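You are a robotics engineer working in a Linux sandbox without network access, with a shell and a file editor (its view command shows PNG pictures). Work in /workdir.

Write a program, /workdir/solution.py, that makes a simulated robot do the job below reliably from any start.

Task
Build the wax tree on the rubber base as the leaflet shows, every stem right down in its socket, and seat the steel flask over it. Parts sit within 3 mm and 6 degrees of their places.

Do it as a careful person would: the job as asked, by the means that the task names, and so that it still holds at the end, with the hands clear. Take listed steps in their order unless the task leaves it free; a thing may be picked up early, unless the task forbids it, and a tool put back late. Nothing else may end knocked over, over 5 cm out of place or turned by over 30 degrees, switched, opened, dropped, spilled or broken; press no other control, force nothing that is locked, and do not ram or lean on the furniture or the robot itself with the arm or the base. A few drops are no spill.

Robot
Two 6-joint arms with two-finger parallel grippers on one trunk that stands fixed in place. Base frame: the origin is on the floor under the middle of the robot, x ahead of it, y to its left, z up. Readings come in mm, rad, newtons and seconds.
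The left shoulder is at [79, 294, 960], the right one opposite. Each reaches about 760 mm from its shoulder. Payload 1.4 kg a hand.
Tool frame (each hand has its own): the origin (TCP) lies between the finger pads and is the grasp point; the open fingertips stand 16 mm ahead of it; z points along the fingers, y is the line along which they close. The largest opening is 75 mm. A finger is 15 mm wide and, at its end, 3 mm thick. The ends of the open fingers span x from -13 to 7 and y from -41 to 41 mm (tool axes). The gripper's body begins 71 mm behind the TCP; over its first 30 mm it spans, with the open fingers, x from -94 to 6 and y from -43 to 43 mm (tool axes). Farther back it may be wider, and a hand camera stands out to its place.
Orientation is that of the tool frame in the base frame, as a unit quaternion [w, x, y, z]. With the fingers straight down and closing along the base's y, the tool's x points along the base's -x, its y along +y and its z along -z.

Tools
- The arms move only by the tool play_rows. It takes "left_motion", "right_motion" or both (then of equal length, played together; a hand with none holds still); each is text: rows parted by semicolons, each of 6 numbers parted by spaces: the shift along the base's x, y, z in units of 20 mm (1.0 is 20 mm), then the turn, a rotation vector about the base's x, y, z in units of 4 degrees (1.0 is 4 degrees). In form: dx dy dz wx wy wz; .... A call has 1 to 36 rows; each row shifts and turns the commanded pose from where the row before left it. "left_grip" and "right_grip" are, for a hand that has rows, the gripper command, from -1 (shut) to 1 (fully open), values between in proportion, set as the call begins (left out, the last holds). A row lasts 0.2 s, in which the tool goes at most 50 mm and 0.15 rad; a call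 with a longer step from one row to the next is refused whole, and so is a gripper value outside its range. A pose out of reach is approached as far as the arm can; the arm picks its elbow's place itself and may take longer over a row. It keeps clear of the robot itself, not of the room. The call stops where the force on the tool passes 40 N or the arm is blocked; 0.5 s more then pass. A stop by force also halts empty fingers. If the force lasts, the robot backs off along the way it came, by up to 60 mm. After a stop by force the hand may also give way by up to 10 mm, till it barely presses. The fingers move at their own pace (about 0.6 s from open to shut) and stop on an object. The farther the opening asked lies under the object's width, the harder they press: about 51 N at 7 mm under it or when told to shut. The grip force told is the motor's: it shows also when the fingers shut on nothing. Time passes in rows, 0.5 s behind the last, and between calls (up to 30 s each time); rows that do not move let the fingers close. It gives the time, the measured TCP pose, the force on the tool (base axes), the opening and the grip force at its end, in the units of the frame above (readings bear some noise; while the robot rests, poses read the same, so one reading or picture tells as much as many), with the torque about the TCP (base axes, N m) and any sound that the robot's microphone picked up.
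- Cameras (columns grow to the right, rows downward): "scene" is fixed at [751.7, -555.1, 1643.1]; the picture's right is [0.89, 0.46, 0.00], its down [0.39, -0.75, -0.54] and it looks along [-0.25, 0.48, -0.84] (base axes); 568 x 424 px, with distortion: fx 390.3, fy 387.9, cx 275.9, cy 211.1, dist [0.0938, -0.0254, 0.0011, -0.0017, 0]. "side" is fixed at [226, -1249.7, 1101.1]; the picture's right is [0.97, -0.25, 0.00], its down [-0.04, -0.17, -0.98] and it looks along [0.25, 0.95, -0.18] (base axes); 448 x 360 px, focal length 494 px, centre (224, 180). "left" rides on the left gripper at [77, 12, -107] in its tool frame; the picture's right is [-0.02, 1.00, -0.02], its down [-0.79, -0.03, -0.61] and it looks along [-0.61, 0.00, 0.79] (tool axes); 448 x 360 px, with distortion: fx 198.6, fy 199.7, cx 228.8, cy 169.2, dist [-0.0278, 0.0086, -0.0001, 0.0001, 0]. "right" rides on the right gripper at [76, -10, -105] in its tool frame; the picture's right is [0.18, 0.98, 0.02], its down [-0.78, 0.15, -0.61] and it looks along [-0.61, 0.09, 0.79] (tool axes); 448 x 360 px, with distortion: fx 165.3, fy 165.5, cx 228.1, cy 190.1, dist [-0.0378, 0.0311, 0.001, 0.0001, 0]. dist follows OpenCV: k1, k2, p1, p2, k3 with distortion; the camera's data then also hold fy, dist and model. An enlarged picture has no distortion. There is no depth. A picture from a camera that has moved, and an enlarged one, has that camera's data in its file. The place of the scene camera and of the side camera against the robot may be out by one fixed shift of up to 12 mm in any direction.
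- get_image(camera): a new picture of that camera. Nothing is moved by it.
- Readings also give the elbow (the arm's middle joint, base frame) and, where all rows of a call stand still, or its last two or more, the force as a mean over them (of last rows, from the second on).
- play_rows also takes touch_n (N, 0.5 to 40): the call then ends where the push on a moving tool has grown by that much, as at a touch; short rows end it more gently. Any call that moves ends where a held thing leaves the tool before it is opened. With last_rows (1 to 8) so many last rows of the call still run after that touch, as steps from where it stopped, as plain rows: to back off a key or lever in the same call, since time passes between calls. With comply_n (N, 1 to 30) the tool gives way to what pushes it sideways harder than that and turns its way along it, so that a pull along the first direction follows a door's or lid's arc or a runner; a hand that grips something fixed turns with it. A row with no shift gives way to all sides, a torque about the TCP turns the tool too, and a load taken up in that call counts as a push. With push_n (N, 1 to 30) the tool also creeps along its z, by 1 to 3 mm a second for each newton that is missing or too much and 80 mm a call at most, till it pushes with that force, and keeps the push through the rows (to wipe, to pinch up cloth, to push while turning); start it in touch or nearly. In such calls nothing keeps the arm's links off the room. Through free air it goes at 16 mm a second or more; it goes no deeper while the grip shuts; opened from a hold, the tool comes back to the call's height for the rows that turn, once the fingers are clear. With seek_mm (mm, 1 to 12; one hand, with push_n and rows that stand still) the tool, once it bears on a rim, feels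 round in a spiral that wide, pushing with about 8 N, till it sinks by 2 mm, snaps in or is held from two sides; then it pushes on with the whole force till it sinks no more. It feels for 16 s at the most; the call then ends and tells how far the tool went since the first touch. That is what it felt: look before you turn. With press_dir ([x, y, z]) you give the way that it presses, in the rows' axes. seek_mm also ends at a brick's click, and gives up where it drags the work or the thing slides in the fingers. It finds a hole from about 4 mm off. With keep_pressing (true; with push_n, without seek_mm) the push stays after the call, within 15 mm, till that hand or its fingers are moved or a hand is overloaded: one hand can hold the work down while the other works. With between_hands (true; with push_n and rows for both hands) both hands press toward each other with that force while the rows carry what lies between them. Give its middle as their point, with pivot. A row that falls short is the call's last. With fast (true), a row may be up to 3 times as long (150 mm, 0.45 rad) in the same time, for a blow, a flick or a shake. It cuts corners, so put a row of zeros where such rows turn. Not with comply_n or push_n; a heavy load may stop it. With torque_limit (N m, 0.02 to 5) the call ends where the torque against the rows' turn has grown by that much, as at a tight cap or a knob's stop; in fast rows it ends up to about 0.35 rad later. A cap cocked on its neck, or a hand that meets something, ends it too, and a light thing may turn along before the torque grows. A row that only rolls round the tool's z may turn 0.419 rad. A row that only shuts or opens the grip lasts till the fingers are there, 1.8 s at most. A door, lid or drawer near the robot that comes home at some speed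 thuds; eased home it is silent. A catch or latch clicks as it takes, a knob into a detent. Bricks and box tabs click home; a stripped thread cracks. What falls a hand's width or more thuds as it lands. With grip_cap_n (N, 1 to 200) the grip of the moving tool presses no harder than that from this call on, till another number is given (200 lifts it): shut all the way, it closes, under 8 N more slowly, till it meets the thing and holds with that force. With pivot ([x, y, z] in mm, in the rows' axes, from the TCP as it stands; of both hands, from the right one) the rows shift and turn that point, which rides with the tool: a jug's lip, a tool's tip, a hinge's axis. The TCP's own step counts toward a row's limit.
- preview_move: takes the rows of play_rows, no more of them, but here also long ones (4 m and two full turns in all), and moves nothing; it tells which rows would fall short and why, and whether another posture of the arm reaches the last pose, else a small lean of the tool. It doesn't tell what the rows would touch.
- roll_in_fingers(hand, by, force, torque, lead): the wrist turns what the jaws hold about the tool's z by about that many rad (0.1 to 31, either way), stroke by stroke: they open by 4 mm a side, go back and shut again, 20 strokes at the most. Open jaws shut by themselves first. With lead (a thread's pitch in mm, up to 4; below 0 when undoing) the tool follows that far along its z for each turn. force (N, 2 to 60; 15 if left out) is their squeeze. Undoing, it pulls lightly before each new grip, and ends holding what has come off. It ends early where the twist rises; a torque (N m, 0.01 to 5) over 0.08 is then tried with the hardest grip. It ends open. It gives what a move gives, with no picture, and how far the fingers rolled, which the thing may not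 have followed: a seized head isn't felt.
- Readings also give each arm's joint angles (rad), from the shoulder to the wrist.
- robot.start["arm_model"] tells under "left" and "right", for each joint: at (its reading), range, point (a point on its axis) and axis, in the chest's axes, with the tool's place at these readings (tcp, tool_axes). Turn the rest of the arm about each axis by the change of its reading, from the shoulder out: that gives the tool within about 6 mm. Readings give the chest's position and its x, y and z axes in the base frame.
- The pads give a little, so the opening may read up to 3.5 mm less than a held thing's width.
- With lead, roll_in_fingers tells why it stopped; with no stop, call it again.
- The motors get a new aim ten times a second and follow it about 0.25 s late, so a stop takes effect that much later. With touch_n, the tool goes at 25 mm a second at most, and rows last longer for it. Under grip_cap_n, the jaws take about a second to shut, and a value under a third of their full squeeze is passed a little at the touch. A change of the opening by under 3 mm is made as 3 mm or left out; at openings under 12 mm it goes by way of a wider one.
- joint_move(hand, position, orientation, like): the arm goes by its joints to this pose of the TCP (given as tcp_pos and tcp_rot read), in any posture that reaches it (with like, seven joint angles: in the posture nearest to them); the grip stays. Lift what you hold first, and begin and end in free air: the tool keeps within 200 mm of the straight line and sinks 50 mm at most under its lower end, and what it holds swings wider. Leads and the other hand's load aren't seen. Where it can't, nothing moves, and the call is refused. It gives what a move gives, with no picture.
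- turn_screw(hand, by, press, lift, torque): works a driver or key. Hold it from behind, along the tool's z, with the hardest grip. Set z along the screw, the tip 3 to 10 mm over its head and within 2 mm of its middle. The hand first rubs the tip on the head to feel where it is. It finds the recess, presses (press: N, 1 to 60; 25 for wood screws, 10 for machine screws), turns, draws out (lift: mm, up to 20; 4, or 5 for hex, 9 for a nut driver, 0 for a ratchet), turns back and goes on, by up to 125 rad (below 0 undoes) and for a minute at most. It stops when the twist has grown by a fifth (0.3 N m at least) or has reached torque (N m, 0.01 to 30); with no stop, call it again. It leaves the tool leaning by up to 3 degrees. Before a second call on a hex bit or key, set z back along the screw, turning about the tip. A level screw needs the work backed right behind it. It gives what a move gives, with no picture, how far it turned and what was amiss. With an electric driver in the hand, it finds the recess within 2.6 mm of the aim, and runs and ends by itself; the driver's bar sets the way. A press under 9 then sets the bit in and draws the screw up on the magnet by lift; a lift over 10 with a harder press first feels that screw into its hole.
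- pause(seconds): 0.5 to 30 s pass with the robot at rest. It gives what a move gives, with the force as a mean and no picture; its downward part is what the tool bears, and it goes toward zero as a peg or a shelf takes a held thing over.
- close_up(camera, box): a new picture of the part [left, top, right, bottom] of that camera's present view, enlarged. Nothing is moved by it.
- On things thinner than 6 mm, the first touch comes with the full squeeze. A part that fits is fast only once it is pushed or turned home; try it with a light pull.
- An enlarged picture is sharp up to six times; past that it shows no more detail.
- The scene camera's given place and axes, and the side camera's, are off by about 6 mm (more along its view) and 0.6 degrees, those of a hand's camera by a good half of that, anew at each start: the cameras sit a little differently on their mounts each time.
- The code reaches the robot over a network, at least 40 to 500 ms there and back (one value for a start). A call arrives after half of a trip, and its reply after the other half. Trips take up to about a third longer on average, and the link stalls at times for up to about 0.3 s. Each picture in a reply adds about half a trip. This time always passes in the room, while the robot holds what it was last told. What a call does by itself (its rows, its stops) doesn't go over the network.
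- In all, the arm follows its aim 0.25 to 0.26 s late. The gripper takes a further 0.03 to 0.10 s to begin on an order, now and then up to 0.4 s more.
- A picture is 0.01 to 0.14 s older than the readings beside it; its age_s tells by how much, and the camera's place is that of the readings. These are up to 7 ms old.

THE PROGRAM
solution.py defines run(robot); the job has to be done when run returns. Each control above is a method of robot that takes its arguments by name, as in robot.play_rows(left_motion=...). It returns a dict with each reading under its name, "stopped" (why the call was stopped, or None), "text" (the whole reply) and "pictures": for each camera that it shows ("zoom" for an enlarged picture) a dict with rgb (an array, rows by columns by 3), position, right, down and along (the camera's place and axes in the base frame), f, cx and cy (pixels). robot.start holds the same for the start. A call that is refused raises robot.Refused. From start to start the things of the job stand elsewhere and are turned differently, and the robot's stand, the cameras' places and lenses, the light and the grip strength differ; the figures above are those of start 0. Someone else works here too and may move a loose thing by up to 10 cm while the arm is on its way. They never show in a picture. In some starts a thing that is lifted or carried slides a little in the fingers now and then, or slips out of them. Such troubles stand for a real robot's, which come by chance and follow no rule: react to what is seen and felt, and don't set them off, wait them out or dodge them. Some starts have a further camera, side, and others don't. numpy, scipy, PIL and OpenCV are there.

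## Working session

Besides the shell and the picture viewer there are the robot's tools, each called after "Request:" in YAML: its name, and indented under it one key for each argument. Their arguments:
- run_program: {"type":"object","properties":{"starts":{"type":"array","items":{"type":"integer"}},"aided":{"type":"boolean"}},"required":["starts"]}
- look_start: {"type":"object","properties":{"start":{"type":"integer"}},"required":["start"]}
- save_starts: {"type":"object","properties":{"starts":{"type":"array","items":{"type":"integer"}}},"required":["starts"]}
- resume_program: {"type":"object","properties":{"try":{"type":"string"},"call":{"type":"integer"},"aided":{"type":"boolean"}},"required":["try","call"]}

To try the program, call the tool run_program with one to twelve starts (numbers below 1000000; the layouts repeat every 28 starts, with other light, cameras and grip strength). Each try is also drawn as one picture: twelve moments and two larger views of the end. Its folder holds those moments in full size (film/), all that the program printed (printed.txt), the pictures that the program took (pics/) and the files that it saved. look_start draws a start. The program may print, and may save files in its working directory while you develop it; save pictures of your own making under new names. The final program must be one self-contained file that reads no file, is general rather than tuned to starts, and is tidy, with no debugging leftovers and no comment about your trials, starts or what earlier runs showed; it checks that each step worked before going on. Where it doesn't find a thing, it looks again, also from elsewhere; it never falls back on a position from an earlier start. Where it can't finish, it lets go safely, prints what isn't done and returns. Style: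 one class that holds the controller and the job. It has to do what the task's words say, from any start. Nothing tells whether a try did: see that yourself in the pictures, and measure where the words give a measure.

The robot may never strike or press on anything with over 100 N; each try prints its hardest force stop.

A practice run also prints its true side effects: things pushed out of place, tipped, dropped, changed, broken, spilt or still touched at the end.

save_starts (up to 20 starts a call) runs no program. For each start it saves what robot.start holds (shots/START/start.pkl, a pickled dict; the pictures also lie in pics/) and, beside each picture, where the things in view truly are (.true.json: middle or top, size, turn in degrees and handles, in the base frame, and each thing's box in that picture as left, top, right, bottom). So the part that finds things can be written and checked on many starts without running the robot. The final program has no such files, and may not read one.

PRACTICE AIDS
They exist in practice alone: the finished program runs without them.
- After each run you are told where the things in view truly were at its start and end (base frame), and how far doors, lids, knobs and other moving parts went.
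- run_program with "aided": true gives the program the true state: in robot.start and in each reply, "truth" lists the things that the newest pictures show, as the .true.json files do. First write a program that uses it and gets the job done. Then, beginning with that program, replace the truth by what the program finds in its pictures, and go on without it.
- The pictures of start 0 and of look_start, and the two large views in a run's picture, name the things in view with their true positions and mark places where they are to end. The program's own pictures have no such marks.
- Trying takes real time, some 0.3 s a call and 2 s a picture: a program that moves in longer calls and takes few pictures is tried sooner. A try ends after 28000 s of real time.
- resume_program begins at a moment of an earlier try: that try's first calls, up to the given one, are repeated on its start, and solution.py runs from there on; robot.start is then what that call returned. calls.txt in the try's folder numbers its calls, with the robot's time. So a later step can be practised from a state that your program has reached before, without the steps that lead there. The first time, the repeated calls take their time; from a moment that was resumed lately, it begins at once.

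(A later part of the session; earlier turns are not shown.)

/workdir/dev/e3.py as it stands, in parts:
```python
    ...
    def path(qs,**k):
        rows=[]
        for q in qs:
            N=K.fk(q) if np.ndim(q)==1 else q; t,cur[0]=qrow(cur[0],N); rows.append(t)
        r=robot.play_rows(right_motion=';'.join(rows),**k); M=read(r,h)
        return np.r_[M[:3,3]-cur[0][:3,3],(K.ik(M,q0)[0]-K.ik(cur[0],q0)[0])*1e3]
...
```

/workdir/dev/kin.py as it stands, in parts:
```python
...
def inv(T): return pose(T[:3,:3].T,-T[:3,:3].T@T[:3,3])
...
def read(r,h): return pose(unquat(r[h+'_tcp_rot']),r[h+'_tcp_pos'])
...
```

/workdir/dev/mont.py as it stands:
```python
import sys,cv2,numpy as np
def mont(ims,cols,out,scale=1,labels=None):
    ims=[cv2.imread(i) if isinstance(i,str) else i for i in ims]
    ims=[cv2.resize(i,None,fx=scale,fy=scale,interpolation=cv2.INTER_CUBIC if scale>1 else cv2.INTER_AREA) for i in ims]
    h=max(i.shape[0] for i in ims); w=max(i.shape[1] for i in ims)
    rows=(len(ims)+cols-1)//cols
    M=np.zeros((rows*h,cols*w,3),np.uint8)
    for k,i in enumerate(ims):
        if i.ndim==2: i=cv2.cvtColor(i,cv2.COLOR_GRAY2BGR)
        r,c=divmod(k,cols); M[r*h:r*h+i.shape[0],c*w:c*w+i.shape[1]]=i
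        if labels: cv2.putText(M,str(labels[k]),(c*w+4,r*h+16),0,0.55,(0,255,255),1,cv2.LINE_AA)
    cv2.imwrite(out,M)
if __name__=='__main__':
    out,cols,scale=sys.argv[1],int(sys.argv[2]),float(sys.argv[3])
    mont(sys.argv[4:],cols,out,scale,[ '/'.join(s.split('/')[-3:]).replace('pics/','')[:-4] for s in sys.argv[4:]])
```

View /workdir/v/a.png

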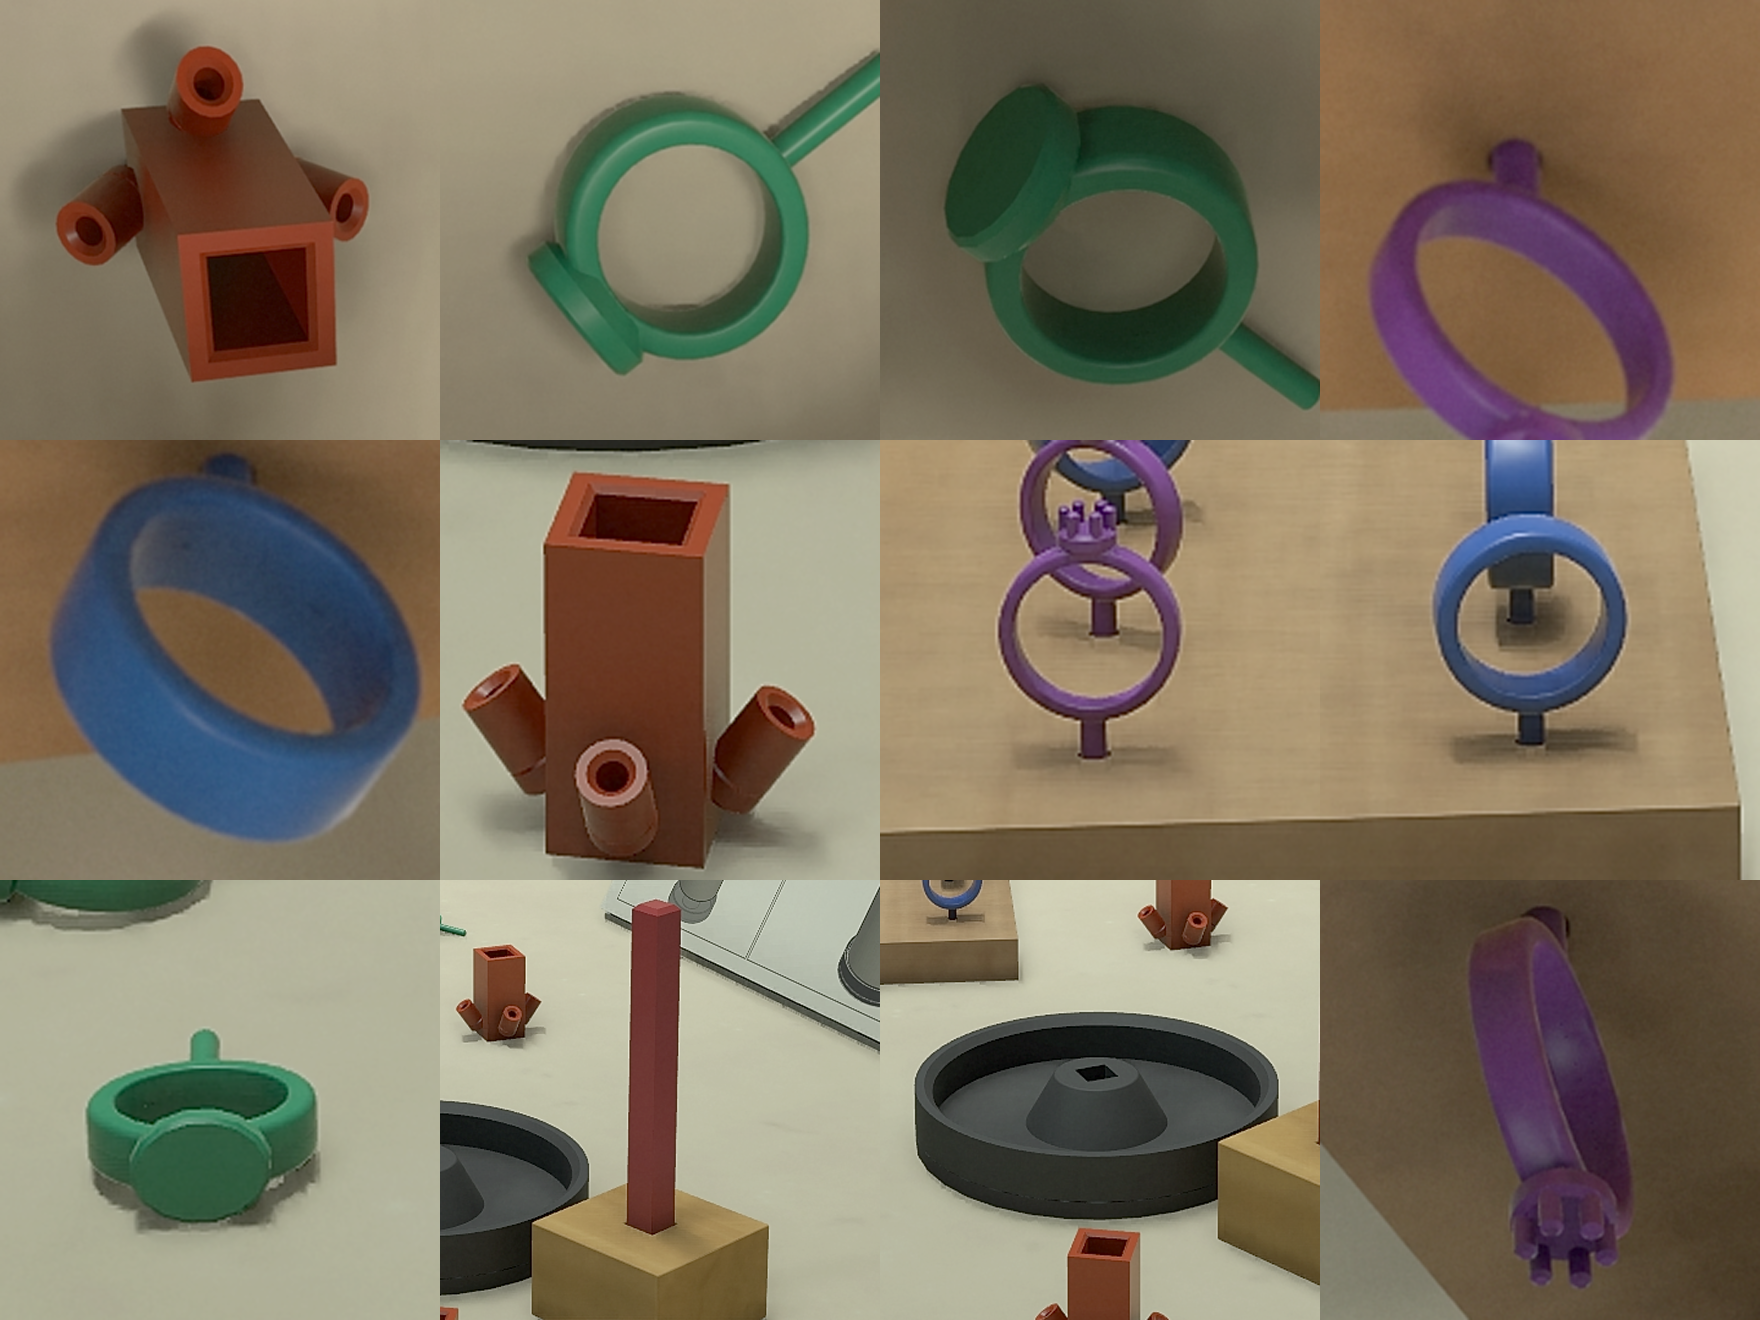

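```bash
cd /workdir; mkdir -p src; cat > src/a_geom.py <<'E'
import itertools
from types import SimpleNamespace as Record

import cv2
import numpy as np
from scipy.spatial.transform import Rotation

DEG = np.pi / 180
X, Y, Z = np.eye(3)


# ---------------------------------------------------------------- rigid motions

def unit(v):
    return v / np.maximum(np.linalg.norm(v, axis=-1, keepdims=True), 1e-12)


def skew(v):
    return np.array([[0, -v[2], v[1]], [v[2], 0, -v[0]], [-v[1], v[0], 0]])


def pose(R=np.eye(3), p=(0, 0, 0)):
    T = np.eye(4)
    T[:3, :3], T[:3, 3] = R, p
    return T


def shift(p):
    return pose(p=p)


def turn(w):
    """The pose that turns by a rotation vector."""
    return pose(cv2.Rodrigues(np.array(w, float))[0])


def rotvec(T):
    return Rotation.from_matrix(T[..., :3, :3]).as_rotvec()


def inverse(T):
    return pose(T[:3, :3].T, -T[:3, :3].T @ T[:3, 3])


def apply(T, points):
    return np.asarray(points) @ T[:3, :3].T + T[:3, 3]


def nudge(T, twist):
    """T moved by a small shift and turn that are given in its own axes."""
    return T @ shift(twist[:3]) @ turn(twist[3:])


def adjoint(T):
    R = T[:3, :3]
    return np.block([[R, skew(T[:3, 3]) @ R], [np.zeros((3, 3)), R]])


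def between(A, B, share):
    """The pose that lies this share of the straight way from A to B."""
    R = turn(share * rotvec(B @ inverse(A)))[:3, :3] @ A[:3, :3]
    return pose(R, A[:3, 3] + share * (B[:3, 3] - A[:3, 3]))


def gap(A, B):
    """Distance (mm) and angle (rad) between two poses."""
    return np.linalg.norm(A[:3, 3] - B[:3, 3]), np.linalg.norm(rotvec(A @ inverse(B)))


def spread(mm, degrees):
    """Covariance of a pose from its standard deviations."""
    return np.diag(np.r_[np.ones(3) * mm, np.ones(3) * degrees * DEG] ** 2)


# ---------------------------------------------------------------- shapes

def loft(loops, hollow=False):
    """Closed surface through loops of points: capped, or joined end to end if hollow."""
    loops = np.asarray(loops, float)
    k, n = loops.shape[:2]
    faces = []
    for a, i in itertools.product(range(k if hollow else k - 1), range(n)):
        b, j = (a + 1) % k, (i + 1) % n
        faces += [(a * n + i, a * n + j, b * n + j), (a * n + i, b * n + j, b * n + i)]
    if not hollow:
        last = (k - 1) * n
        for i in range(1, n - 1):
            faces += [(0, i + 1, i), (last, last + i, last + i + 1)]
    points, faces = loops.reshape(-1, 3), np.array(faces)
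    return points, faces if np.linalg.det(points[faces]).sum() > 0 else faces[:, ::-1]


def lathe(profile, sides, T=np.eye(4), hollow=False, oval=1.0):
    """A (radius, height) profile turned about z. With 4 sides the radius is half a square's width."""
    angle = (np.arange(sides) + 0.5) * 2 * np.pi / sides
    circle = np.c_[np.cos(angle), oval * np.sin(angle), 0 * angle] / np.cos(np.pi / sides) ** (1 if sides == 4 else 0.5)
    return loft([apply(T, r * circle + z * Z) for r, z in profile], hollow)


def cuboid(low, high):
    corners = [(low[0], low[1]), (high[0], low[1]), (high[0], high[1]), (low[0], high[1])]
    return loft([[(x, y, z) for x, y in corners] for z in (low[2], high[2])])


def mesh(*solids):
    """Joins solids and lists each edge with its two faces."""
    starts = np.cumsum([0] + [len(points) for points, _ in solids])
    points = np.vstack([points for points, _ in solids])
    faces = np.vstack([faces + start for (_, faces), start in zip(solids, starts)])
    corners = points[faces]
    normals = unit(np.cross(corners[:, 1] - corners[:, 0], corners[:, 2] - corners[:, 0]))
    owner = {(f[i], f[(i + 1) % 3]): k for k, f in enumerate(faces.tolist()) for i in range(3)}
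    edges = np.array([(a, b, k, owner[b, a]) for (a, b), k in owner.items() if a < b])
    bend = np.sum(normals[edges[:, 2]] * normals[edges[:, 3]], axis=1)
    edges, bend = edges[bend < 0.99999], bend[bend < 0.99999]
    middle = (points.min(0) + points.max(0)) / 2
    return Record(points=points, faces=faces, normals=normals, edges=edges, sharp=bend < np.cos(38 * DEG),
                  middle=middle, radius=np.linalg.norm(points - middle, axis=1).max())


E
cat > src/c_vision.py <<'E'
# ---------------------------------------------------------------- finding a shape's pose in a picture

def tint(view, colour):
    """How much each pixel looks like a wax colour or like black rubber, from 0 to 1."""
    if colour not in view.tints:
        r, g, b = np.moveaxis(np.log(view.image + 12), 2, 0)
        if colour == "black":
            grey = (r + g + b) / 3
            margin = 0.5 * (np.percentile(grey[::4, ::4], 92) - 0.62 - grey)
        else:
            margin = {"red": lambda: np.minimum(r - g - 0.3, r - g - 0.8 * np.abs(g - b - 0.03) - 0.24),
                      "green": lambda: np.minimum(g - r - 0.33, g - b),
                      "blue": lambda: np.minimum(b - g - 0.15, np.minimum(b - r - 0.4, g - r - 0.05)),
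                      "purple": lambda: np.minimum(b - g - 0.2, r - g - 0.05)}[colour]()
        view.tints[colour] = np.clip(0.5 + margin / 0.2, 0, 1).astype(np.float32)
    return view.tints[colour]


def pixels(view, points):
    """Where points, given in the camera's frame, show in the picture."""
    return view.f * points[..., :2] / np.maximum(points[..., 2:], 1.0) + view.centre


def rays(view, uv):
    xy = (np.atleast_2d(uv) - view.centre) / view.f
    return np.c_[xy, np.ones(len(xy))]


def nearness(triangles, directions):
    """For each ray the inverse depth of the first triangle that it meets, 0 for none."""
    ahead = triangles[..., 2].min(1) > 1
    flat = triangles[..., :2] / np.maximum(triangles[..., 2:], 1)
    beside = ((flat.min(1) > directions[:, :2].max(0)) | (flat.max(1) < directions[:, :2].min(0))).any(1)
    triangles = triangles[~(ahead & beside)]
    planes = np.cross(np.roll(triangles, -1, 1), np.roll(triangles, -2, 1))
    volume = np.sum(planes[:, 0] * triangles[:, 0], axis=1)
    facing = volume < -1e-6
    if not facing.any():
        return np.zeros(len(directions))
    a, b, c = np.moveaxis(planes[facing] / volume[facing, None, None], 1, 0) @ directions.T
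    return np.where((a >= 0) & (b >= 0) & (c >= 0), a + b + c, 0).max(0)


def contour(view, shape, T, others=(), creases=True, step=3.0):
    """Points along the visible edges of a shape at pose T in the camera's frame.

    others lists (triangles, has the same colour) of what else is in view. Points of the outline,
    where the colour ends, are told from those on inner edges; their normals point outwards.
    """
    points = apply(T, shape.points)
    front = np.sum((shape.normals @ T[:3, :3].T) * points[shape.faces[:, 0]], axis=1) < 0
    left, right = front[shape.edges[:, 2]], front[shape.edges[:, 3]]
    chosen = (left != right) | (left & shape.sharp & creases)
    ends = np.where(left[chosen, None], shape.edges[chosen, :2], shape.edges[chosen, 1::-1])
    ends = ends[points[ends][..., 2].min(1) > 20]
    along = np.diff(pixels(view, points[ends]), axis=1)[:, 0]
    length = np.linalg.norm(along, axis=1)
    total = np.cumsum(length)
    marks = np.arange(step / 2, length.sum() - 1e-6, max(step, length.sum() / 900))
    index = np.searchsorted(total, marks)
    share = ((total[index] - marks) / length[index])[:, None]
    ends = ends[index]
    local = share * shape.points[ends[:, 0]] + (1 - share) * shape.points[ends[:, 1]]
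    normal = unit(along[index][:, ::-1] * [-1, 1])
    seen = apply(T, local)
    uv = pixels(view, seen)
    keep = ((uv > 3) & (uv < view.size - 4)).all(1)
    outline = np.zeros(len(uv), bool)
    if keep.any():
        probes = rays(view, np.vstack([uv[keep] + k * normal[keep] for k in (0.3, 2.5, -2.5)]))
        limit = 1 / (seen[keep, 2] - 0.6)
        own = nearness(points[shape.faces], probes[:2 * keep.sum()]).reshape(2, -1)
        visible, free = own[0] < limit, own[1] == 0
        for triangles, alike in others:
            near = nearness(triangles, probes).reshape(3, -1)
            visible &= near.max(0) < limit
            free &= (near[1] == 0) | (not alike)
        outline[keep] = free
        keep[keep] = visible & (free | creases)
    return Record(local=local[keep], uv=uv[keep], normal=normal[keep], outline=outline[keep],
                  ends=ends[keep], share=share[keep],  # DEV
                  )


def image_motion(view, T, local):
    """How the pixels of a shape's points move with a nudge of its pose: (points, 2, 6)."""
    seen = apply(T, local)
    lens = np.zeros((len(seen), 2, 3))
    lens[:, 0, 0] = lens[:, 1, 1] = 1
    lens[:, :, 2] = -seen[:, :2] / seen[:, 2:]
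    sliding = (lens * (view.f / seen[:, 2, None, None])) @ T[:3, :3]
    return np.concatenate([sliding, np.cross(local[:, None], sliding)], axis=2)


def find_edges(view, colour, edge, reach):
    """For each contour point: how far along its normal the picture has that edge, and whether it has one."""
    steps = np.arange(-reach - 2.5, reach + 2.6, 0.5)
    grid = (edge.uv[:, None] + steps[:, None] * edge.normal[:, None]).astype(np.float32)

    def sample(image):
        return cv2.remap(image, grid, None, cv2.INTER_CUBIC, borderMode=cv2.BORDER_REPLICATE)

    colours = sample(view.image)
    change = (colours[:, 6:-2] - colours[:, 2:-6]) / (colours[:, 4:-4].mean(2, keepdims=True) + 25)
    strength = np.linalg.norm(change, axis=2)
    worth = np.minimum(strength / 0.25, 1) * (strength > 0.05)
    if colour == "black":
        worth[edge.outline] *= change[edge.outline].sum(2) > 0.2
    elif colour != "steel":
        wax = sample(tint(view, colour))
        drop = np.clip(wax[:, :-8] - wax[:, 8:], 0, 1)
        worth[edge.outline] *= (drop * (drop > 0.3))[edge.outline]
    before, here, after = strength[:, :-2], strength[:, 1:-1], strength[:, 2:]
    steps = steps[5:-5]
    worth = worth[:, 1:-1] * ((here >= before) & (here > after)) * np.exp(-0.5 * (steps / reach) ** 2)
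    pick = np.arange(len(worth)), worth.argmax(1)
    curve = np.minimum(before[pick] - 2 * here[pick] + after[pick], -1e-6)
    return steps[pick[1]] + np.clip(0.25 * (before[pick] - after[pick]) / curve, -0.3, 0.3), worth[pick] > 0


def fit_pose(view, kind, guess, doubt, others=(), twist=np.zeros(6), reaches=(9, 5, 3, 2, 1.5)):
    """Pulls a shape's edges onto those of the picture, starting from a guess with covariance doubt."""
    state = np.r_[twist, 0.0]  # the last entry is how much the lens fattens the outline
    prior = np.zeros((7, 7))
    prior[:6, :6], prior[6, 6] = doubt, 0.25 ** 2
    for reach in reaches:
        edge = contour(view, kind.shape, nudge(guess, state[:6]), others, reach <= 3 or kind.colour == "steel")
        if len(edge.uv) < 15:
            return None
        offset, found = find_edges(view, kind.colour, edge, reach)
        target = edge.uv + offset[:, None] * edge.normal
        for width in (1.0, 0.6, 0.35, 0.3):
            T = nudge(guess, state[:6])
            slope = np.c_[np.einsum("ni,nij->nj", edge.normal, image_motion(view, T, edge.local)), edge.outline]
            miss = np.sum((target - pixels(view, apply(T, edge.local))) * edge.normal, 1) - state[6] * edge.outline
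            weight = found / (1 + (miss / (width * reach)) ** 2) ** 2 / max(1.0, reach / 3) ** 2
            weight *= np.where(edge.outline, 1.0, 0.5)
            info = slope.T @ (weight[:, None] * slope)
            state = prior @ np.linalg.solve(np.eye(7) + info @ prior, slope.T @ (weight * miss) + info @ state)
    good = found & (np.abs(miss) < 1.0)
    judged = edge.outline if edge.outline.sum() >= 15 and kind.colour != "steel" else np.ones_like(good)
    return Record(guess=guess, twist=state[:6], T=nudge(guess, state[:6]), quality=good[judged].mean(),
                  support=good.sum(), share=good.mean(),
                  edge=edge, target=target, good=good, weight=weight, miss=miss, slope=slope, bias=state[6],  # DEV
                  info=info[:6, :6] - np.outer(info[6, :6], info[6, :6]) / (info[6, 6] + 1 / prior[6, 6]))


def edge_field(view, colour):
    """The direction of the picture's outlines at half size; for steel, as the doubled angle."""
    if colour not in view.fields:
        plain = colour in ("black", "steel")
        image = np.log(view.image.mean(2) + 20) * -4 if plain else tint(view, colour)
        image = cv2.GaussianBlur(cv2.resize(image, None, fx=0.5, fy=0.5, interpolation=cv2.INTER_AREA), (0, 0), 0.7)
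        field = -(cv2.Sobel(image, cv2.CV_32F, 1, 0) + 1j * cv2.Sobel(image, cv2.CV_32F, 0, 1))
        if colour == "steel":
            field = field ** 2 / (np.abs(field) + 1e-6)
        field /= np.abs(field) + 0.7
        view.fields[colour] = cv2.GaussianBlur(np.dstack([field.real, field.imag]).astype(np.float32), (0, 0), 1.0)
    return view.fields[colour]


def slide_outline(view, kind, guess, doubt, others=()):
    """Slides a shape's outline over the picture; gives the best match and the nudge that explains it."""
    edge = contour(view, kind.shape, guess, others, kind.colour == "steel", step=5.0)
    if len(edge.uv) < 10:
        return -1.0, np.zeros(6)
    motion = image_motion(view, guess, edge.local).mean(0)
    wander = motion @ doubt @ motion.T + 4 * np.eye(2)
    reach = int(min(2 * np.sqrt(wander.diagonal().max()), 130)) + 1
    direction = edge.normal @ [1, 1j]
    direction = direction ** 2 if kind.colour == "steel" else direction
    cell = (edge.uv / 2).astype(int)
    low, high = cell.min(0), cell.max(0) + 1
    template = np.zeros((*(high - low)[::-1], 2), np.float32)
    np.add.at(template, tuple((cell - low).T[::-1]), np.c_[direction.real, direction.imag] / len(cell))
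    field = np.pad(edge_field(view, kind.colour), ((reach, reach + 1), (reach, reach + 1), (0, 0)))
    match = cv2.matchTemplate(field[low[1]:high[1] + 2 * reach, low[0]:high[0] + 2 * reach], template, cv2.TM_CCORR)
    moves = 2.0 * np.dstack(np.meshgrid(*[np.arange(-reach, reach + 1)] * 2)).reshape(-1, 2)
    match = match.ravel() - 0.008 * np.sum(moves @ np.linalg.inv(wander) * moves, axis=1)
    return match.max(), doubt @ motion.T @ np.linalg.solve(wander, moves[match.argmax()])


def search_pose(view, kind, guesses, doubt, others=(), tries=3):
    """The best fit of a shape among several guesses at its pose, or None."""
    slid = sorted(((*slide_outline(view, kind, T, doubt, others), T) for T in guesses), key=lambda s: -s[0])
    fits = [fit_pose(view, kind, T, doubt, others, twist) for match, twist, T in slid[:tries] if match > 0.05]
    return max(filter(None, fits), key=lambda fit: fit.quality + fit.share, default=None)


E
cat > dev/shapes_p.py <<'E'
def band(ri,ro,w,c):
    prof=[]
    for (cr,cz),a0 in(((ro-c,w/2-c),0),((ri+c,w/2-c),90),((ri+c,c-w/2),180),((ro-c,c-w/2),270)):
        prof+=[(cr+c*np.cos((a0+a)*DEG),cz+c*np.sin((a0+a)*DEG)) for a in(0,30,60,90)]
    return lathe(prof,32,turn(90*DEG*X),True)
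def stem(r,tip,top,c): return lathe([(r-c,-tip),(r,c-tip),(r,-top)],12)
def signet(ri=9,ro=11.5,w=6,c=.8,r=1.5,tip=24,sc=.4,hr=7,hy=5.5,h0=10.8,h1=14,hc=.5):
    return mesh(band(ri,ro,w,c),stem(r,tip,ro-1,sc),lathe([(hr-hc,h0),(hr,h0+hc),(hr,h1-hc),(hr-hc,h1)],20,oval=hy/hr))
def wide(ri=9,ro=11,w=8,c=.7,r=1.5):
    return mesh(band(ri,ro,w,c),stem(r,15,ro-1,.01))
def solitaire(ri=8.8,ro=10.5,w=4,c=.6,r=1.5,hr=3.2,h0=10,h1=11.7,pr=.6,pd=2.7,ph=14.3):
    return mesh(band(ri,ro,w,c),stem(r,14.5,ro-1,.01),lathe([(hr-.4,h0),(hr,h0+.4),(hr,h1)],12),*[lathe([(pr,h1-.5),(pr,ph)],6,turn(k*60*DEG*Z)@shift(pd*X)) for k in range(6)])
def hub(a=7.7,b=5.3,c=1.,h=34,mr=15.2,mz=14,al=35,ro=3.5,rc=2.5,rh=1.7,ln=12):
    return mesh(lathe([(a,0),(a,h),(b+c,h),(b,h-c),(b,0)],4,hollow=True),*[lathe([(ro,-ln),(ro,0),(rc,0),(rh,rh-rc),(rh,-8)],16,turn(k*90*DEG*Z)@shift([mr,0,mz])@turn(al*DEG*Y)) for k in range(4)])
def base(ro=56,hr=18,ri=51.5,fl=6,c0=22,c1=12.5,h=22,b=5.3):
    ang=(np.arange(48)+.5)*2*np.pi/48; 
    return mesh(lathe([(ro,0),(ro,hr),(ri,hr),(ri,fl),(c0,fl),(c1,h)],64),lathe([(b,h-1),(b,h+.02)],4))
def sprue(a=5,h=121,c=1,z0=22):
    return mesh(lathe([(a,z0),(a,h-c),(a-c,h)],4))
E
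cat > dev/lib.py <<'E'
import sys,pickle,time; sys.path.insert(0,'/workdir/dev')
from mont import mont
for f in('src/a_geom.py','src/c_vision.py','dev/shapes_p.py'): exec(compile(open('/workdir/'+f).read(),f,'exec'))
np.set_printoptions(precision=2,suppress=True,linewidth=200)
def mkview(p):
    R=Rotation.from_matrix(np.array([p['right'],p['down'],p['along']]).T).as_matrix()
    return Record(image=cv2.GaussianBlur(p['rgb'].astype(np.float32),(0,0),.7),rgb=p['rgb'],f=p['f'],centre=np.array([p['cx'],p['cy']])-.5,size=np.array(p['rgb'].shape[1::-1]),tints={},fields={},T=pose(R,p['position']))
def draw(view,fits,k=2,crop=True):
    im=cv2.resize((255*(view.rgb[...,::-1]/255)**.75).astype(np.uint8),None,fx=k,fy=k,interpolation=cv2.INTER_CUBIC); U=[]
    for f in fits:
        if f is None: continue
        uv=pixels(view,apply(f.T,f.edge.local)); U.append(uv)
        for p,g,o in zip(uv,f.good,f.edge.outline): cv2.circle(im,tuple(np.round((p+.5)*k-.5).astype(int).tolist()),1,((0,255,255) if o else (255,255,0)) if g else (255,0,255),-1)
    if crop and U:
        U=np.vstack(U)*k; c=(U.min(0)+U.max(0))/2; r=(U.max(0)-U.min(0)).max()/2+12
        im=cv2.resize(cv2.getRectSubPix(im,(int(2*r),)*2,tuple(map(float,c))),(300,300),interpolation=cv2.INTER_AREA)
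    return im
E
cat > dev/gfit.py <<'E'
exec(open('/workdir/dev/lib.py').read())
import inspect
name=sys.argv[1]; fixed=dict(a.split('=') for a in sys.argv[2:])
fn,colour,key={'signet':(signet,'green','signet'),'wide':(wide,'blue','wide'),'solitaire':(solitaire,'purple','soli'),'hub':(hub,'red','wax sprue hub'),'base':(base,'black','rubber'),'sprue':(sprue,'red','square')}[name]
P={k:float(fixed.get(k,v.default)) for k,v in inspect.signature(fn).parameters.items()}; P0=dict(P); free=[k for k in P if k not in fixed]
kind=Record(shape=fn(**P),colour=colour); items=[]
t0=time.time()
for s in(4,9):
    S,log=pickle.load(open(f'data/g{s}.pkl','rb'))
    for i,(c,t,r,p) in enumerate(log):
        if t is None or not t['name'].startswith(key) or 'wide' in c: continue
        v=mkview(p); off={'signet':5,'wide':6.5,'solitaire':4,'hub':-17,'base':-11,'sprue':-60.5}[name]
        ce=np.array(t['centre']); 
        if name=='base' and s==4 and c in('left','right'): ce=np.array([491,-17,745.])
        W=[shift(ce)@turn(t['yaw']*DEG*Z)@turn(a*DEG*X)@shift(off*Z) for a in((84,-84) if name=='signet' else(0,))]
        hand=c in('left','right')
        f=search_pose(v,kind,[inverse(v.T)@w for w in W],spread(12,4 if hand else 2))
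        if f and f.quality<.8: f=fit_pose(v,kind,f.T,spread(12,4 if hand else 2))
        items.append([f'{s}:{i}',v,f,hand])
print('time',(time.time()-t0)/len(items))
for it in range(8):
    H=np.eye(len(free))/1.**2; b=np.array([P0[k]-P[k] for k in free])*0
    D=np.array([(fn(**{**P,k:P[k]+.01}).points-kind.shape.points)/.01 for k in free])
    for m in items:
        if m[2] is None: continue
        v=m[1]; f=m[2]=fit_pose(v,kind,m[2].T,spread(10,4),reaches=(5,3,3) if it<4 else (3,2,1.5))
        if f is None or f.quality<(.4 if it<4 else .7): continue
        e=f.edge; d=e.share*D[:,e.ends[:,0]]+(1-e.share)*D[:,e.ends[:,1]]
        A=np.einsum('kni,ni->nk',d,f.slope[:,:3]); B=f.slope; w=f.weight[:,None]
        Bi=np.linalg.inv(B.T@(w*B)+np.diag([1e-3]*3+[1]*3+[16])); A2=A-B@Bi@(B.T@(w*A))
        H+=A.T@(w*A2); b+=A2.T@(f.weight*f.miss)
    for k,x in zip(free,np.linalg.solve(H,b)): P[k]+=x
    kind.shape=fn(**P)
sd=dict(zip(free,np.sqrt(np.diag(np.linalg.inv(H)))))
print(', '.join(f'{k}={v:.2f}({sd.get(k,0):.2f})' for k,v in P.items()))
print(' '.join(f"{m[0]}:q{m[2].quality:.2f}/b{m[2].bias:.2f}/r{np.sqrt(np.mean(m[2].miss[m[2].good]**2)):.2f}" if m[2] else m[0]+':None' for m in items))
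sel=[m for m in items if m[3]][::2][:4]+[m for m in items if not m[3]][:2]
mont([draw(m[1],[m[2]]) for m in sel],6,f'v/fit_{name}.png',1,[m[0] for m in sel])
E
export OMP_NUM_THREADS=1 OPENBLAS_NUM_THREADS=1; (python3 dev/gfit.py hub h=34; python3 dev/gfit.py signet ro=11.5; python3 dev/gfit.py base ro=56 ) > v/1.txt 2>&1 & (python3 dev/gfit.py wide ro=11; python3 dev/gfit.py solitaire ro=10.5; python3 dev/gfit.py sprue h=121 z0=22) > v/2.txt 2>&1; wait; cat v/1.txt v/2.txt; python3 dev/mont.py v/a.png 1 1 v/fit_{hub,signet,base,wide,solitaire}.png
```

```text
time 0.06653347611427307
a=8.03(0.02), b=5.13(0.02), c=0.86(0.02), h=34.00(0.00), mr=15.09(0.03), mz=13.62(0.03), al=34.69(0.19), ro=3.56(0.01), rc=2.45(0.01), rh=1.58(0.02), ln=10.93(0.08)
4:5:q0.89/b-0.19/r0.36 4:6:q0.63/b-0.28/r0.37 4:15:q0.93/b-0.23/r0.34 4:16:q0.68/b-0.33/r0.35 4:25:q0.76/b-0.16/r0.42 4:26:q0.65/b-0.25/r0.37 4:46:q0.62/b-0.45/r0.36 4:48:q0.63/b-0.33/r0.30 4:50:q0.57/b-0.38/r0.25 4:62:q0.91/b-0.32/r0.35 4:64:q0.73/b-0.45/r0.32 4:66:q0.71/b-0.42/r0.26 9:5:q0.81/b-0.17/r0.39 9:6:q0.96/b-0.23/r0.37 9:15:q0.87/b-0.19/r0.33 9:16:q0.97/b-0.21/r0.34 9:25:q0.94/b-0.15/r0.29 9:26:q0.95/b-0.28/r0.33 9:42:q0.87/b-0.30/r0.44 9:44:q0.80/b-0.31/r0.37 9:46:q0.90/b-0.26/r0.37 9:60:q0.90/b-0.28/r0.39 9:62:q0.82/b-0.44/r0.39 9:64:q0.91/b-0.22/r0.35
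time 0.06512189794469762
ri=8.70(0.04), ro=11.50(0.00), w=6.28(0.12), c=0.98(0.12), r=1.43(0.02), tip=23.90(0.22), sc=0.06(0.21), hr=6.93(0.03), hy=5.35(0.03), h0=10.25(0.04), h1=13.51(0.03), hc=0.55(0.02)
4:7:q0.88/b0.00/r0.31 4:8:q0.95/b-0.06/r0.34 4:9:q0.92/b-0.03/r0.30 4:10:q0.80/b-0.01/r0.51 4:11:q0.87/b0.01/r0.31 4:12:q0.91/b0.04/r0.42 4:13:q0.92/b0.05/r0.28 4:14:q0.85/b-0.12/r0.32 4:52:q0.80/b-0.17/r0.31 4:54:q0.64/b-0.16/r0.35 4:56:q0.80/b0.11/r0.35 4:58:q0.70/b0.06/r0.31 4:60:q0.65/b0.01/r0.29 9:7:q0.85/b0.06/r0.33 9:8:q0.87/b-0.07/r0.38 9:9:q0.88/b-0.00/r0.33 9:10:q0.90/b-0.18/r0.35 9:11:q0.92/b-0.05/r0.28 9:12:q0.41/b-0.11/r0.36 9:13:q0.83/b-0.01/r0.26 9:14:q0.91/b-0.04/r0.39 9:48:q0.72/b-0.18/r0.32 9:50:q0.70/b-0.18/r0.33 9:52:q0.63/b-0.17/r0.31 9:54:q0.67/b-0.05/r0.41 9:56:q0.56/b0.01/r0.40 9:58:q0.52/b-0.19/r0.45
time 0.05015664100646973
ro=56.00(0.00), hr=18.18(0.07), ri=51.24(0.05), fl=4.69(0.08), c0=21.90(0.05), c1=13.15(0.06), h=20.86(0.08), b=4.84(0.07)
4:1:q0.83/b0.38/r0.40 4:2:q0.88/b0.40/r0.41 4:34:q0.76/b-0.03/r0.45 4:36:q0.89/b0.21/r0.33 4:38:q0.98/b0.12/r0.33 9:1:q0.79/b0.15/r0.49 9:2:q0.81/b0.39/r0.41 9:34:q0.99/b0.12/r0.39 9:36:q0.95/b-0.08/r0.42 9:38:q0.94/b-0.03/r0.42
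time 0.038761283670152934
ri=8.98(0.08), ro=11.00(0.00), w=7.94(0.12), c=0.53(0.15), r=1.13(0.57)
4:17:q0.80/b-0.00/r0.17 4:18:q0.80/b-0.03/r0.27 4:19:q0.70/b0.00/r0.17 4:20:q0.57/b-0.07/r0.27 4:21:q0.64/b0.03/r0.34 4:22:q0.56/b0.03/r0.17 4:23:q0.78/b-0.05/r0.20 4:24:q0.60/b-0.08/r0.21 4:68:q0.61/b0.01/r0.25 4:70:q0.68/b-0.00/r0.30 4:72:q0.62/b-0.07/r0.34 4:74:q0.44/b-0.08/r0.45 4:76:q0.78/b-0.00/r0.43 4:78:q0.63/b0.05/r0.44 9:17:q0.85/b-0.00/r0.23 9:18:q0.79/b-0.03/r0.27 9:19:q0.76/b-0.04/r0.21 9:20:q0.61/b0.01/r0.34 9:21:q0.48/b0.04/r0.37 9:22:q0.56/b-0.08/r0.35 9:23:q0.85/b-0.01/r0.20 9:24:q0.75/b-0.04/r0.24 9:66:q0.72/b0.01/r0.37 9:68:q0.62/b-0.01/r0.43 9:70:q0.61/b0.05/r0.43 9:72:q0.68/b0.12/r0.31 9:74:q0.67/b0.01/r0.30 9:76:q0.76/b-0.03/r0.36
time 0.043235212564468384
ri=8.85(0.04), ro=10.50(0.00), w=3.93(0.04), c=0.56(0.06), r=1.40(0.04), hr=3.40(0.02), h0=10.47(0.06), h1=12.08(0.05), pr=0.65(0.01), pd=2.67(0.01), ph=14.90(0.05)
4:27:q0.80/b-0.05/r0.35 4:28:q0.79/b-0.13/r0.35 4:29:q0.77/b-0.06/r0.34 4:30:q0.69/b-0.05/r0.43 4:31:q0.70/b-0.09/r0.42 4:32:q0.55/b0.04/r0.46 4:80:q0.78/b0.13/r0.44 4:82:q0.86/b0.33/r0.39 4:84:q0.83/b0.20/r0.42 4:86:q0.68/b0.15/r0.47 4:88:q0.92/b0.31/r0.39 4:90:q0.86/b0.05/r0.43 9:27:q0.82/b-0.04/r0.35 9:28:q0.75/b-0.12/r0.38 9:29:q0.89/b-0.01/r0.33 9:30:q0.77/b-0.04/r0.46 9:31:q0.85/b-0.01/r0.29 9:32:q0.77/b-0.15/r0.32 9:78:q0.81/b0.33/r0.39 9:80:q0.89/b0.14/r0.41 9:82:q0.75/b0.06/r0.42 9:84:q0.83/b0.25/r0.39 9:86:q0.83/b0.28/r0.41 9:88:q0.88/b0.15/r0.42
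time 0.017563432455062866
a=4.88(0.05), h=121.00(0.00), c=1.44(0.07), z0=22.00(0.00)
4:3:q0.89/b0.05/r0.31 4:4:q1.00/b-0.08/r0.21 4:40:q0.96/b-0.02/r0.25 4:42:q0.83/b0.12/r0.27 4:44:q0.86/b0.08/r0.24 9:3:q0.72/b-0.01/r0.18 9:4:None 9:40:q0.80/b0.02/r0.30
```

View /workdir/v/a.png

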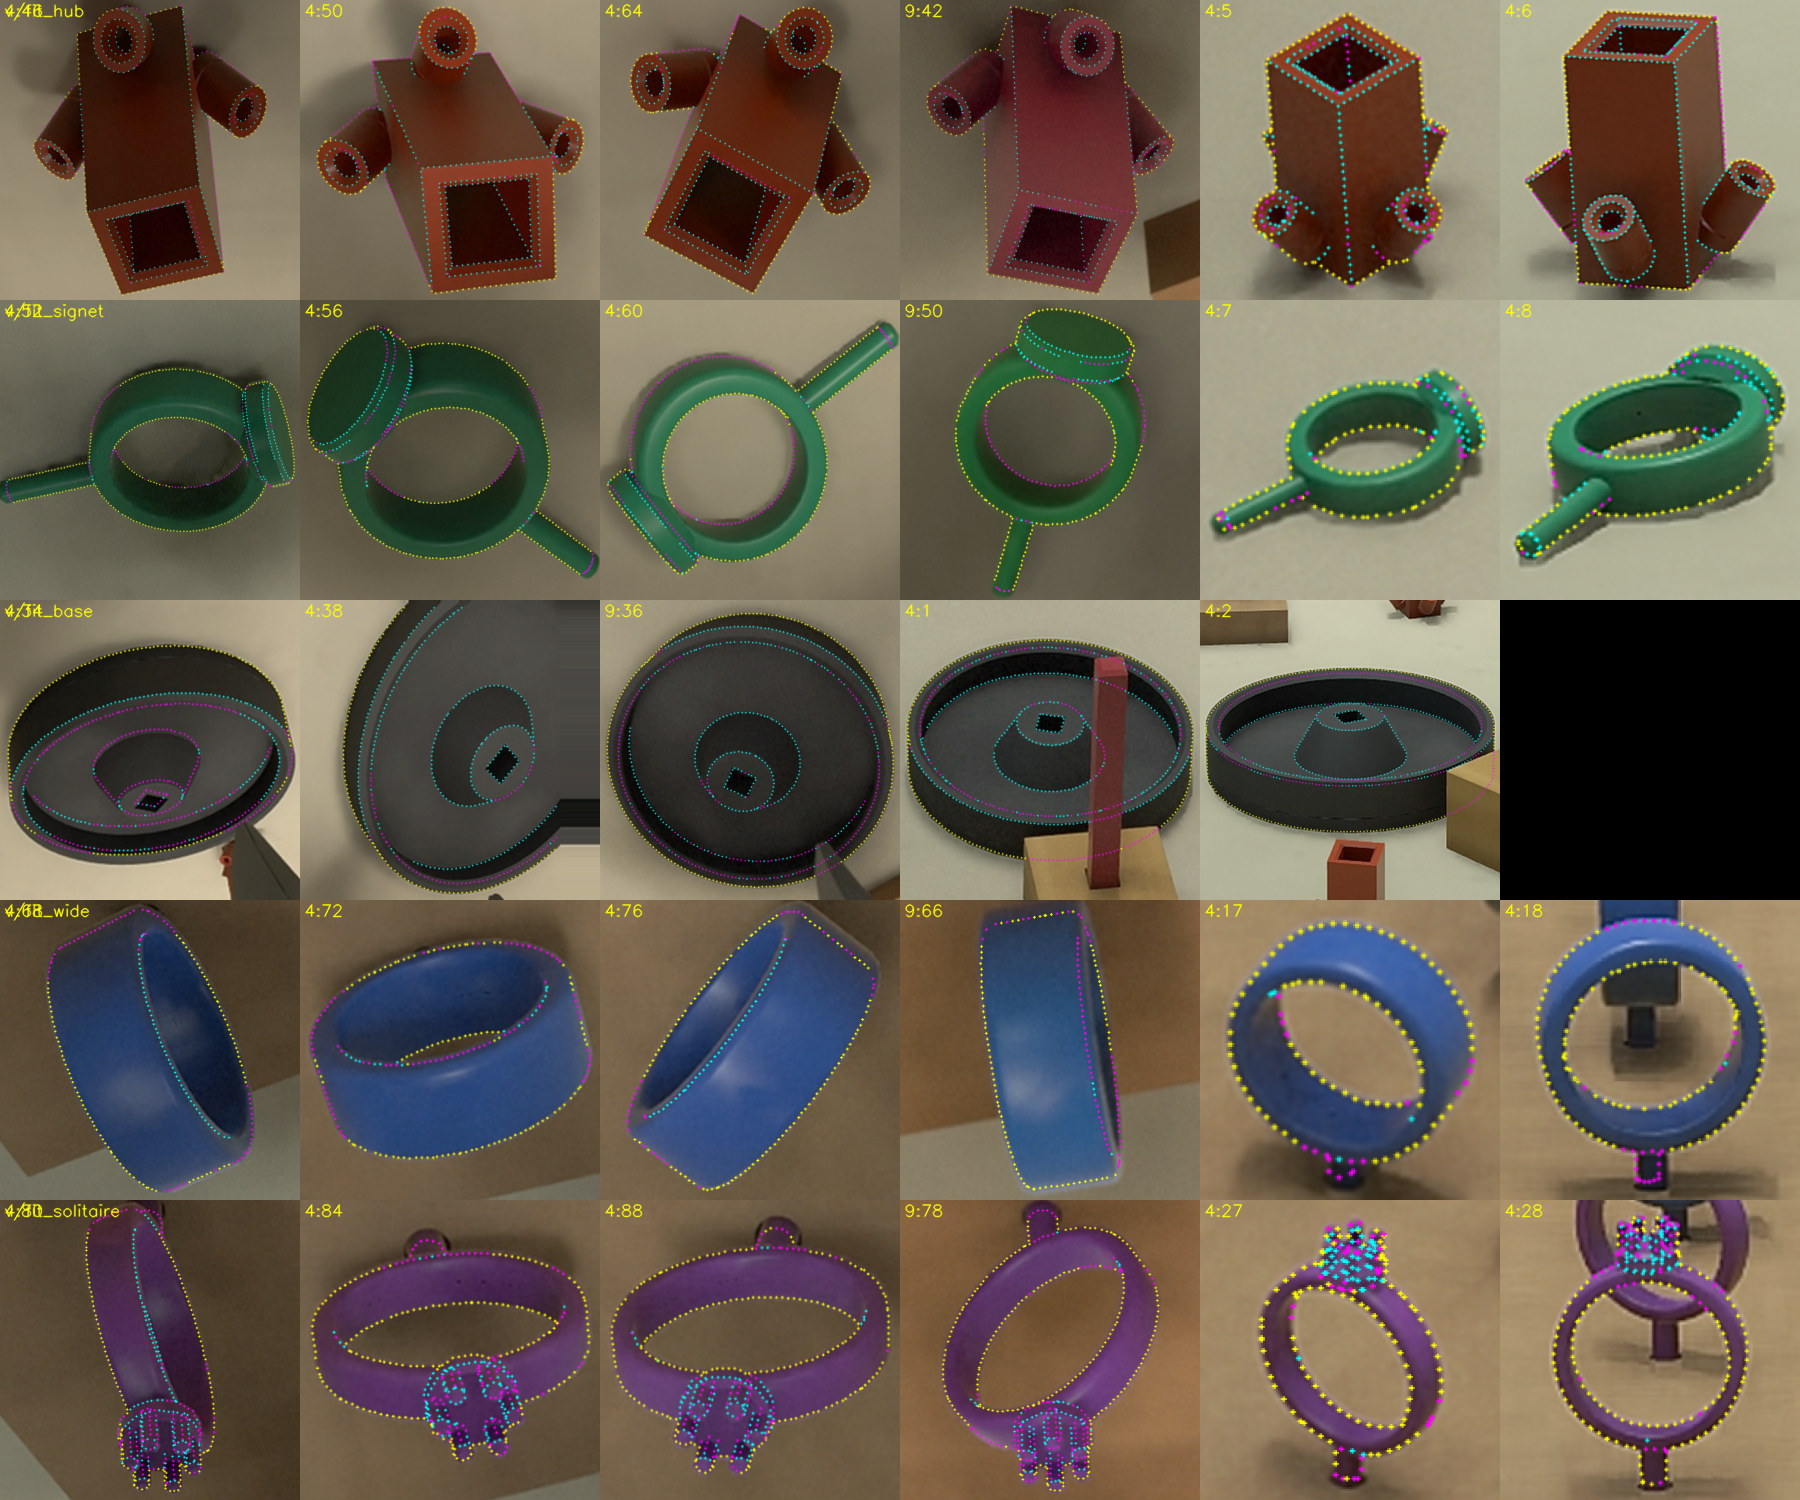

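```bash
cd /workdir; python3 - <<'E'
s=open('src/c_vision.py').read()
s=s.replace('''"""How much each pixel looks like a wax colour or like black rubber, from 0 to 1."""''','''"""How much each pixel looks like a wax colour: above 0 where it does."""''')
a=s.index('        if colour == "black":\n            grey'); b=s.index('    return view.tints[colour]')
s=s[:a]+'''        view.tints[colour] = {"red": lambda: np.minimum(r - g - 0.3, r - g - 0.8 * np.abs(g - b - 0.03) - 0.24),
                              "green": lambda: np.minimum(g - r - 0.3, 2 * (g - b)),
                              "blue": lambda: np.minimum(np.minimum(b - g - 0.12, b - r - 0.35), 2 * (g - r)),
                              "purple": lambda: np.minimum(b - g - 0.15, 2 * (r - g))}[colour]()
'''+s[b:]
s=s.replace('''    steps = np.arange(-reach - 2.5, reach + 2.6, 0.5)''','''    steps = np.arange(-reach - 3, reach + 3.1, 0.5)''')
s=s.replace('''(colours[:, 6:-2] - colours[:, 2:-6]) / (colours[:, 4:-4].mean''','''(colours[:, 7:-3] - colours[:, 3:-7]) / (colours[:, 5:-5].mean''')
s=s.replace('''        drop = np.clip(wax[:, :-8] - wax[:, 8:], 0, 1)
        worth[edge.outline] *= (drop * (drop > 0.3))[edge.outline]''','''        inside, outside = wax[:, :-10], wax[:, 10:]
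        ends_here = (inside - outside > 0.06) & (outside < 0.05) & (inside > -0.3)
        worth[edge.outline] *= (ends_here * np.minimum(inside - outside, 0.4))[edge.outline]''')
s=s.replace("steps = steps[5:-5]","steps = steps[6:-6]")
s=s.replace("if plain else tint(view, colour)","if plain else np.clip(4 * tint(view, colour), -0.6, 0.6)")
open('src/c_vision.py','w').write(s)
s=open('dev/gfit.py').read()
s=s.replace("items.append([f'{s}:{i}',v,f,hand])","items.append([f'{s}:{i}',v,f,hand,(s,c),np.linalg.norm(W[0][:3,3]-v.T[:3,3])])")
a=s.index("print(' '.join(f\"{m[0]}"); b=s.index("sel=")
s=s[:a]+'''print(' q',np.array([m[2].quality if m[2] else 0 for m in items]),'bias',np.mean([m[2].bias for m in items if m[2]]))
for g in sorted({m[4] for m in items if not m[3]}): print('  ',g,np.array([np.linalg.norm(m[2].T[:3,3])-m[5] for m in items if m[4]==g and m[2]]).round(1),end='')
print()
'''+s[b:]
s=s.replace("[::2][:4]","[1::2][:4]")
open('dev/gfit.py','w').write(s)
s=open('dev/shapes_p.py').read()
s=s.replace("def base(ro=56,hr=18,ri=51.5,fl=6,c0=22,c1=12.5,h=22,b=5.3):","def base(ro=56,hr=18,ri=51.3,rb=50.6,fl=6,c0=22,c1=13,h=22,b=5.2):").replace("(ri,fl)","(rb,fl)").replace("a=7.7,b=5.3,c=1.","a=8,b=5.15,c=.8")
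open('dev/shapes_p.py','w').write(s)
E
export OMP_NUM_THREADS=1 OPENBLAS_NUM_THREADS=1; (python3 dev/gfit.py hub h=34; python3 dev/gfit.py signet ro=11.5; python3 dev/gfit.py base ro=56 ) > v/1.txt 2>&1 & (python3 dev/gfit.py wide ro=11; python3 dev/gfit.py solitaire ro=10.5; python3 dev/gfit.py sprue h=121 z0=22) > v/2.txt 2>&1; wait; cat v/1.txt v/2.txt;  python3 - <<'E'
import sys; sys.path.insert(0,'dev')
import pickle,cv2,numpy as np; from mont import mont
L={s:pickle.load(open(f'data/g{s}.pkl','rb'))[1] for s in(4,9)}
a=L[4][38][3]['rgb'][:260,230:,::-1]; b=L[9][1][3]['rgb'][60:360,120:450,::-1]
mont([np.clip(x*2.6,0,255).astype(np.uint8) for x in(a,b)],2,'v/a.png',2.2)
E
```

```text
time 0.040829360485076904
a=8.03(0.01), b=5.15(0.01), c=0.86(0.01), h=34.00(0.00), mr=15.10(0.02), mz=13.63(0.02), al=35.03(0.16), ro=3.56(0.01), rc=2.46(0.01), rh=1.59(0.01), ln=10.97(0.06)
 q [0.93 0.93 0.94 0.92 0.93 0.89 0.75 0.92 0.89 0.98 0.89 0.88 0.94 0.96 0.96 0.97 0.95 0.93 0.92 0.84 0.92 0.92 0.86 0.93] bias -0.2876049704496284
   (4, 'scene') [8.3 4.2 6.8]   (4, 'side') [ 9.4  7.  11.7]   (9, 'scene') [6.5 6.6 5.4]   (9, 'side') [12.7 14.4 10.7]
time 0.06401357827363191
ri=8.71(0.03), ro=11.50(0.00), w=6.16(0.11), c=0.87(0.10), r=1.44(0.01), tip=24.05(0.13), sc=0.40(0.14), hr=6.92(0.02), hy=5.36(0.03), h0=10.29(0.03), h1=13.49(0.03), hc=0.52(0.02)
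 q [0.9  0.97 0.92 0.84 0.89 0.91 0.95 0.93 0.92 0.9  0.88 0.9  0.92 0.93 0.91 0.94 0.89 0.92 0.55 0.91 0.85 0.89 0.87 0.85 0.84 0.84 0.82] bias -0.04490036878087213
   (4, 'scene') [29.1 18.4 24.3 21.4]   (4, 'side') [23.2 13.8 30.8 19.3]   (9, 'scene') [18.  14.3 19.2 16.9]   (9, 'side') [31.1 15.4  7.1 27.3]
time 0.050113463401794435
ro=56.00(0.00), hr=18.23(0.07), ri=51.28(0.05), rb=50.79(0.09), fl=4.84(0.09), c0=21.91(0.05), c1=13.16(0.06), h=20.79(0.08), b=4.83(0.07)
 q [0.82 0.88 0.63 0.9  0.97 0.76 0.81 0.99 0.94 0.94] bias 0.08184195885426648
   (4, 'scene') [0.1]   (4, 'side') [7.4]   (9, 'scene') [12.8]   (9, 'side') [11.6]
time 0.02576448236192976
ri=8.82(0.05), ro=11.00(0.00), w=7.93(0.04), c=0.75(0.06), r=1.37(0.07)
 q [0.94 0.87 0.92 0.68 0.8  0.57 0.91 0.67 0.84 0.94 0.92 0.91 0.91 0.94 0.92 0.84 0.89 0.8  0.74 0.73 0.95 0.84 0.82 0.97 0.84 0.9  0.97 0.92] bias -0.00398632773810264
   (4, 'scene') [18.4 20.4 -9.7 25.1]   (4, 'side') [17.6 20.7  4.9 31.5]   (9, 'scene') [ 22.3  21.  -13.7  24.3]   (9, 'side') [-29.3  -5.5  29.8  23.3]
time 0.03435222307840983
ri=8.81(0.04), ro=10.50(0.00), w=3.97(0.04), c=0.60(0.05), r=1.52(0.03), hr=3.40(0.02), h0=10.44(0.05), h1=12.06(0.05), pr=0.65(0.01), pd=2.65(0.01), ph=14.83(0.05)
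 q [0.86 0.79 0.85 0.67 0.86 0.51 0.9  0.89 0.85 0.81 0.92 0.9  0.94 0.8  0.89 0.84 0.87 0.83 0.8  0.89 0.82 0.86 0.87 0.88] bias 0.010520741947813826
   (4, 'scene') [17.3 23.8 12.2]   (4, 'side') [17.3 18.6 -6.9]   (9, 'scene') [ 4.2 18.8 20.2]   (9, 'side') [21.8  2.3 18.1]
time 0.01644393801689148
a=4.87(0.05), h=121.00(0.00), c=1.44(0.07), z0=22.00(0.00)
 q [0.95 1.   0.97 0.88 0.82 0.9  0.   0.82] bias 0.020457213292418144
   (4, 'scene') [-25.5]   (4, 'side') [2.5]   (9, 'scene') [-3.5]   (9, 'side') []
```

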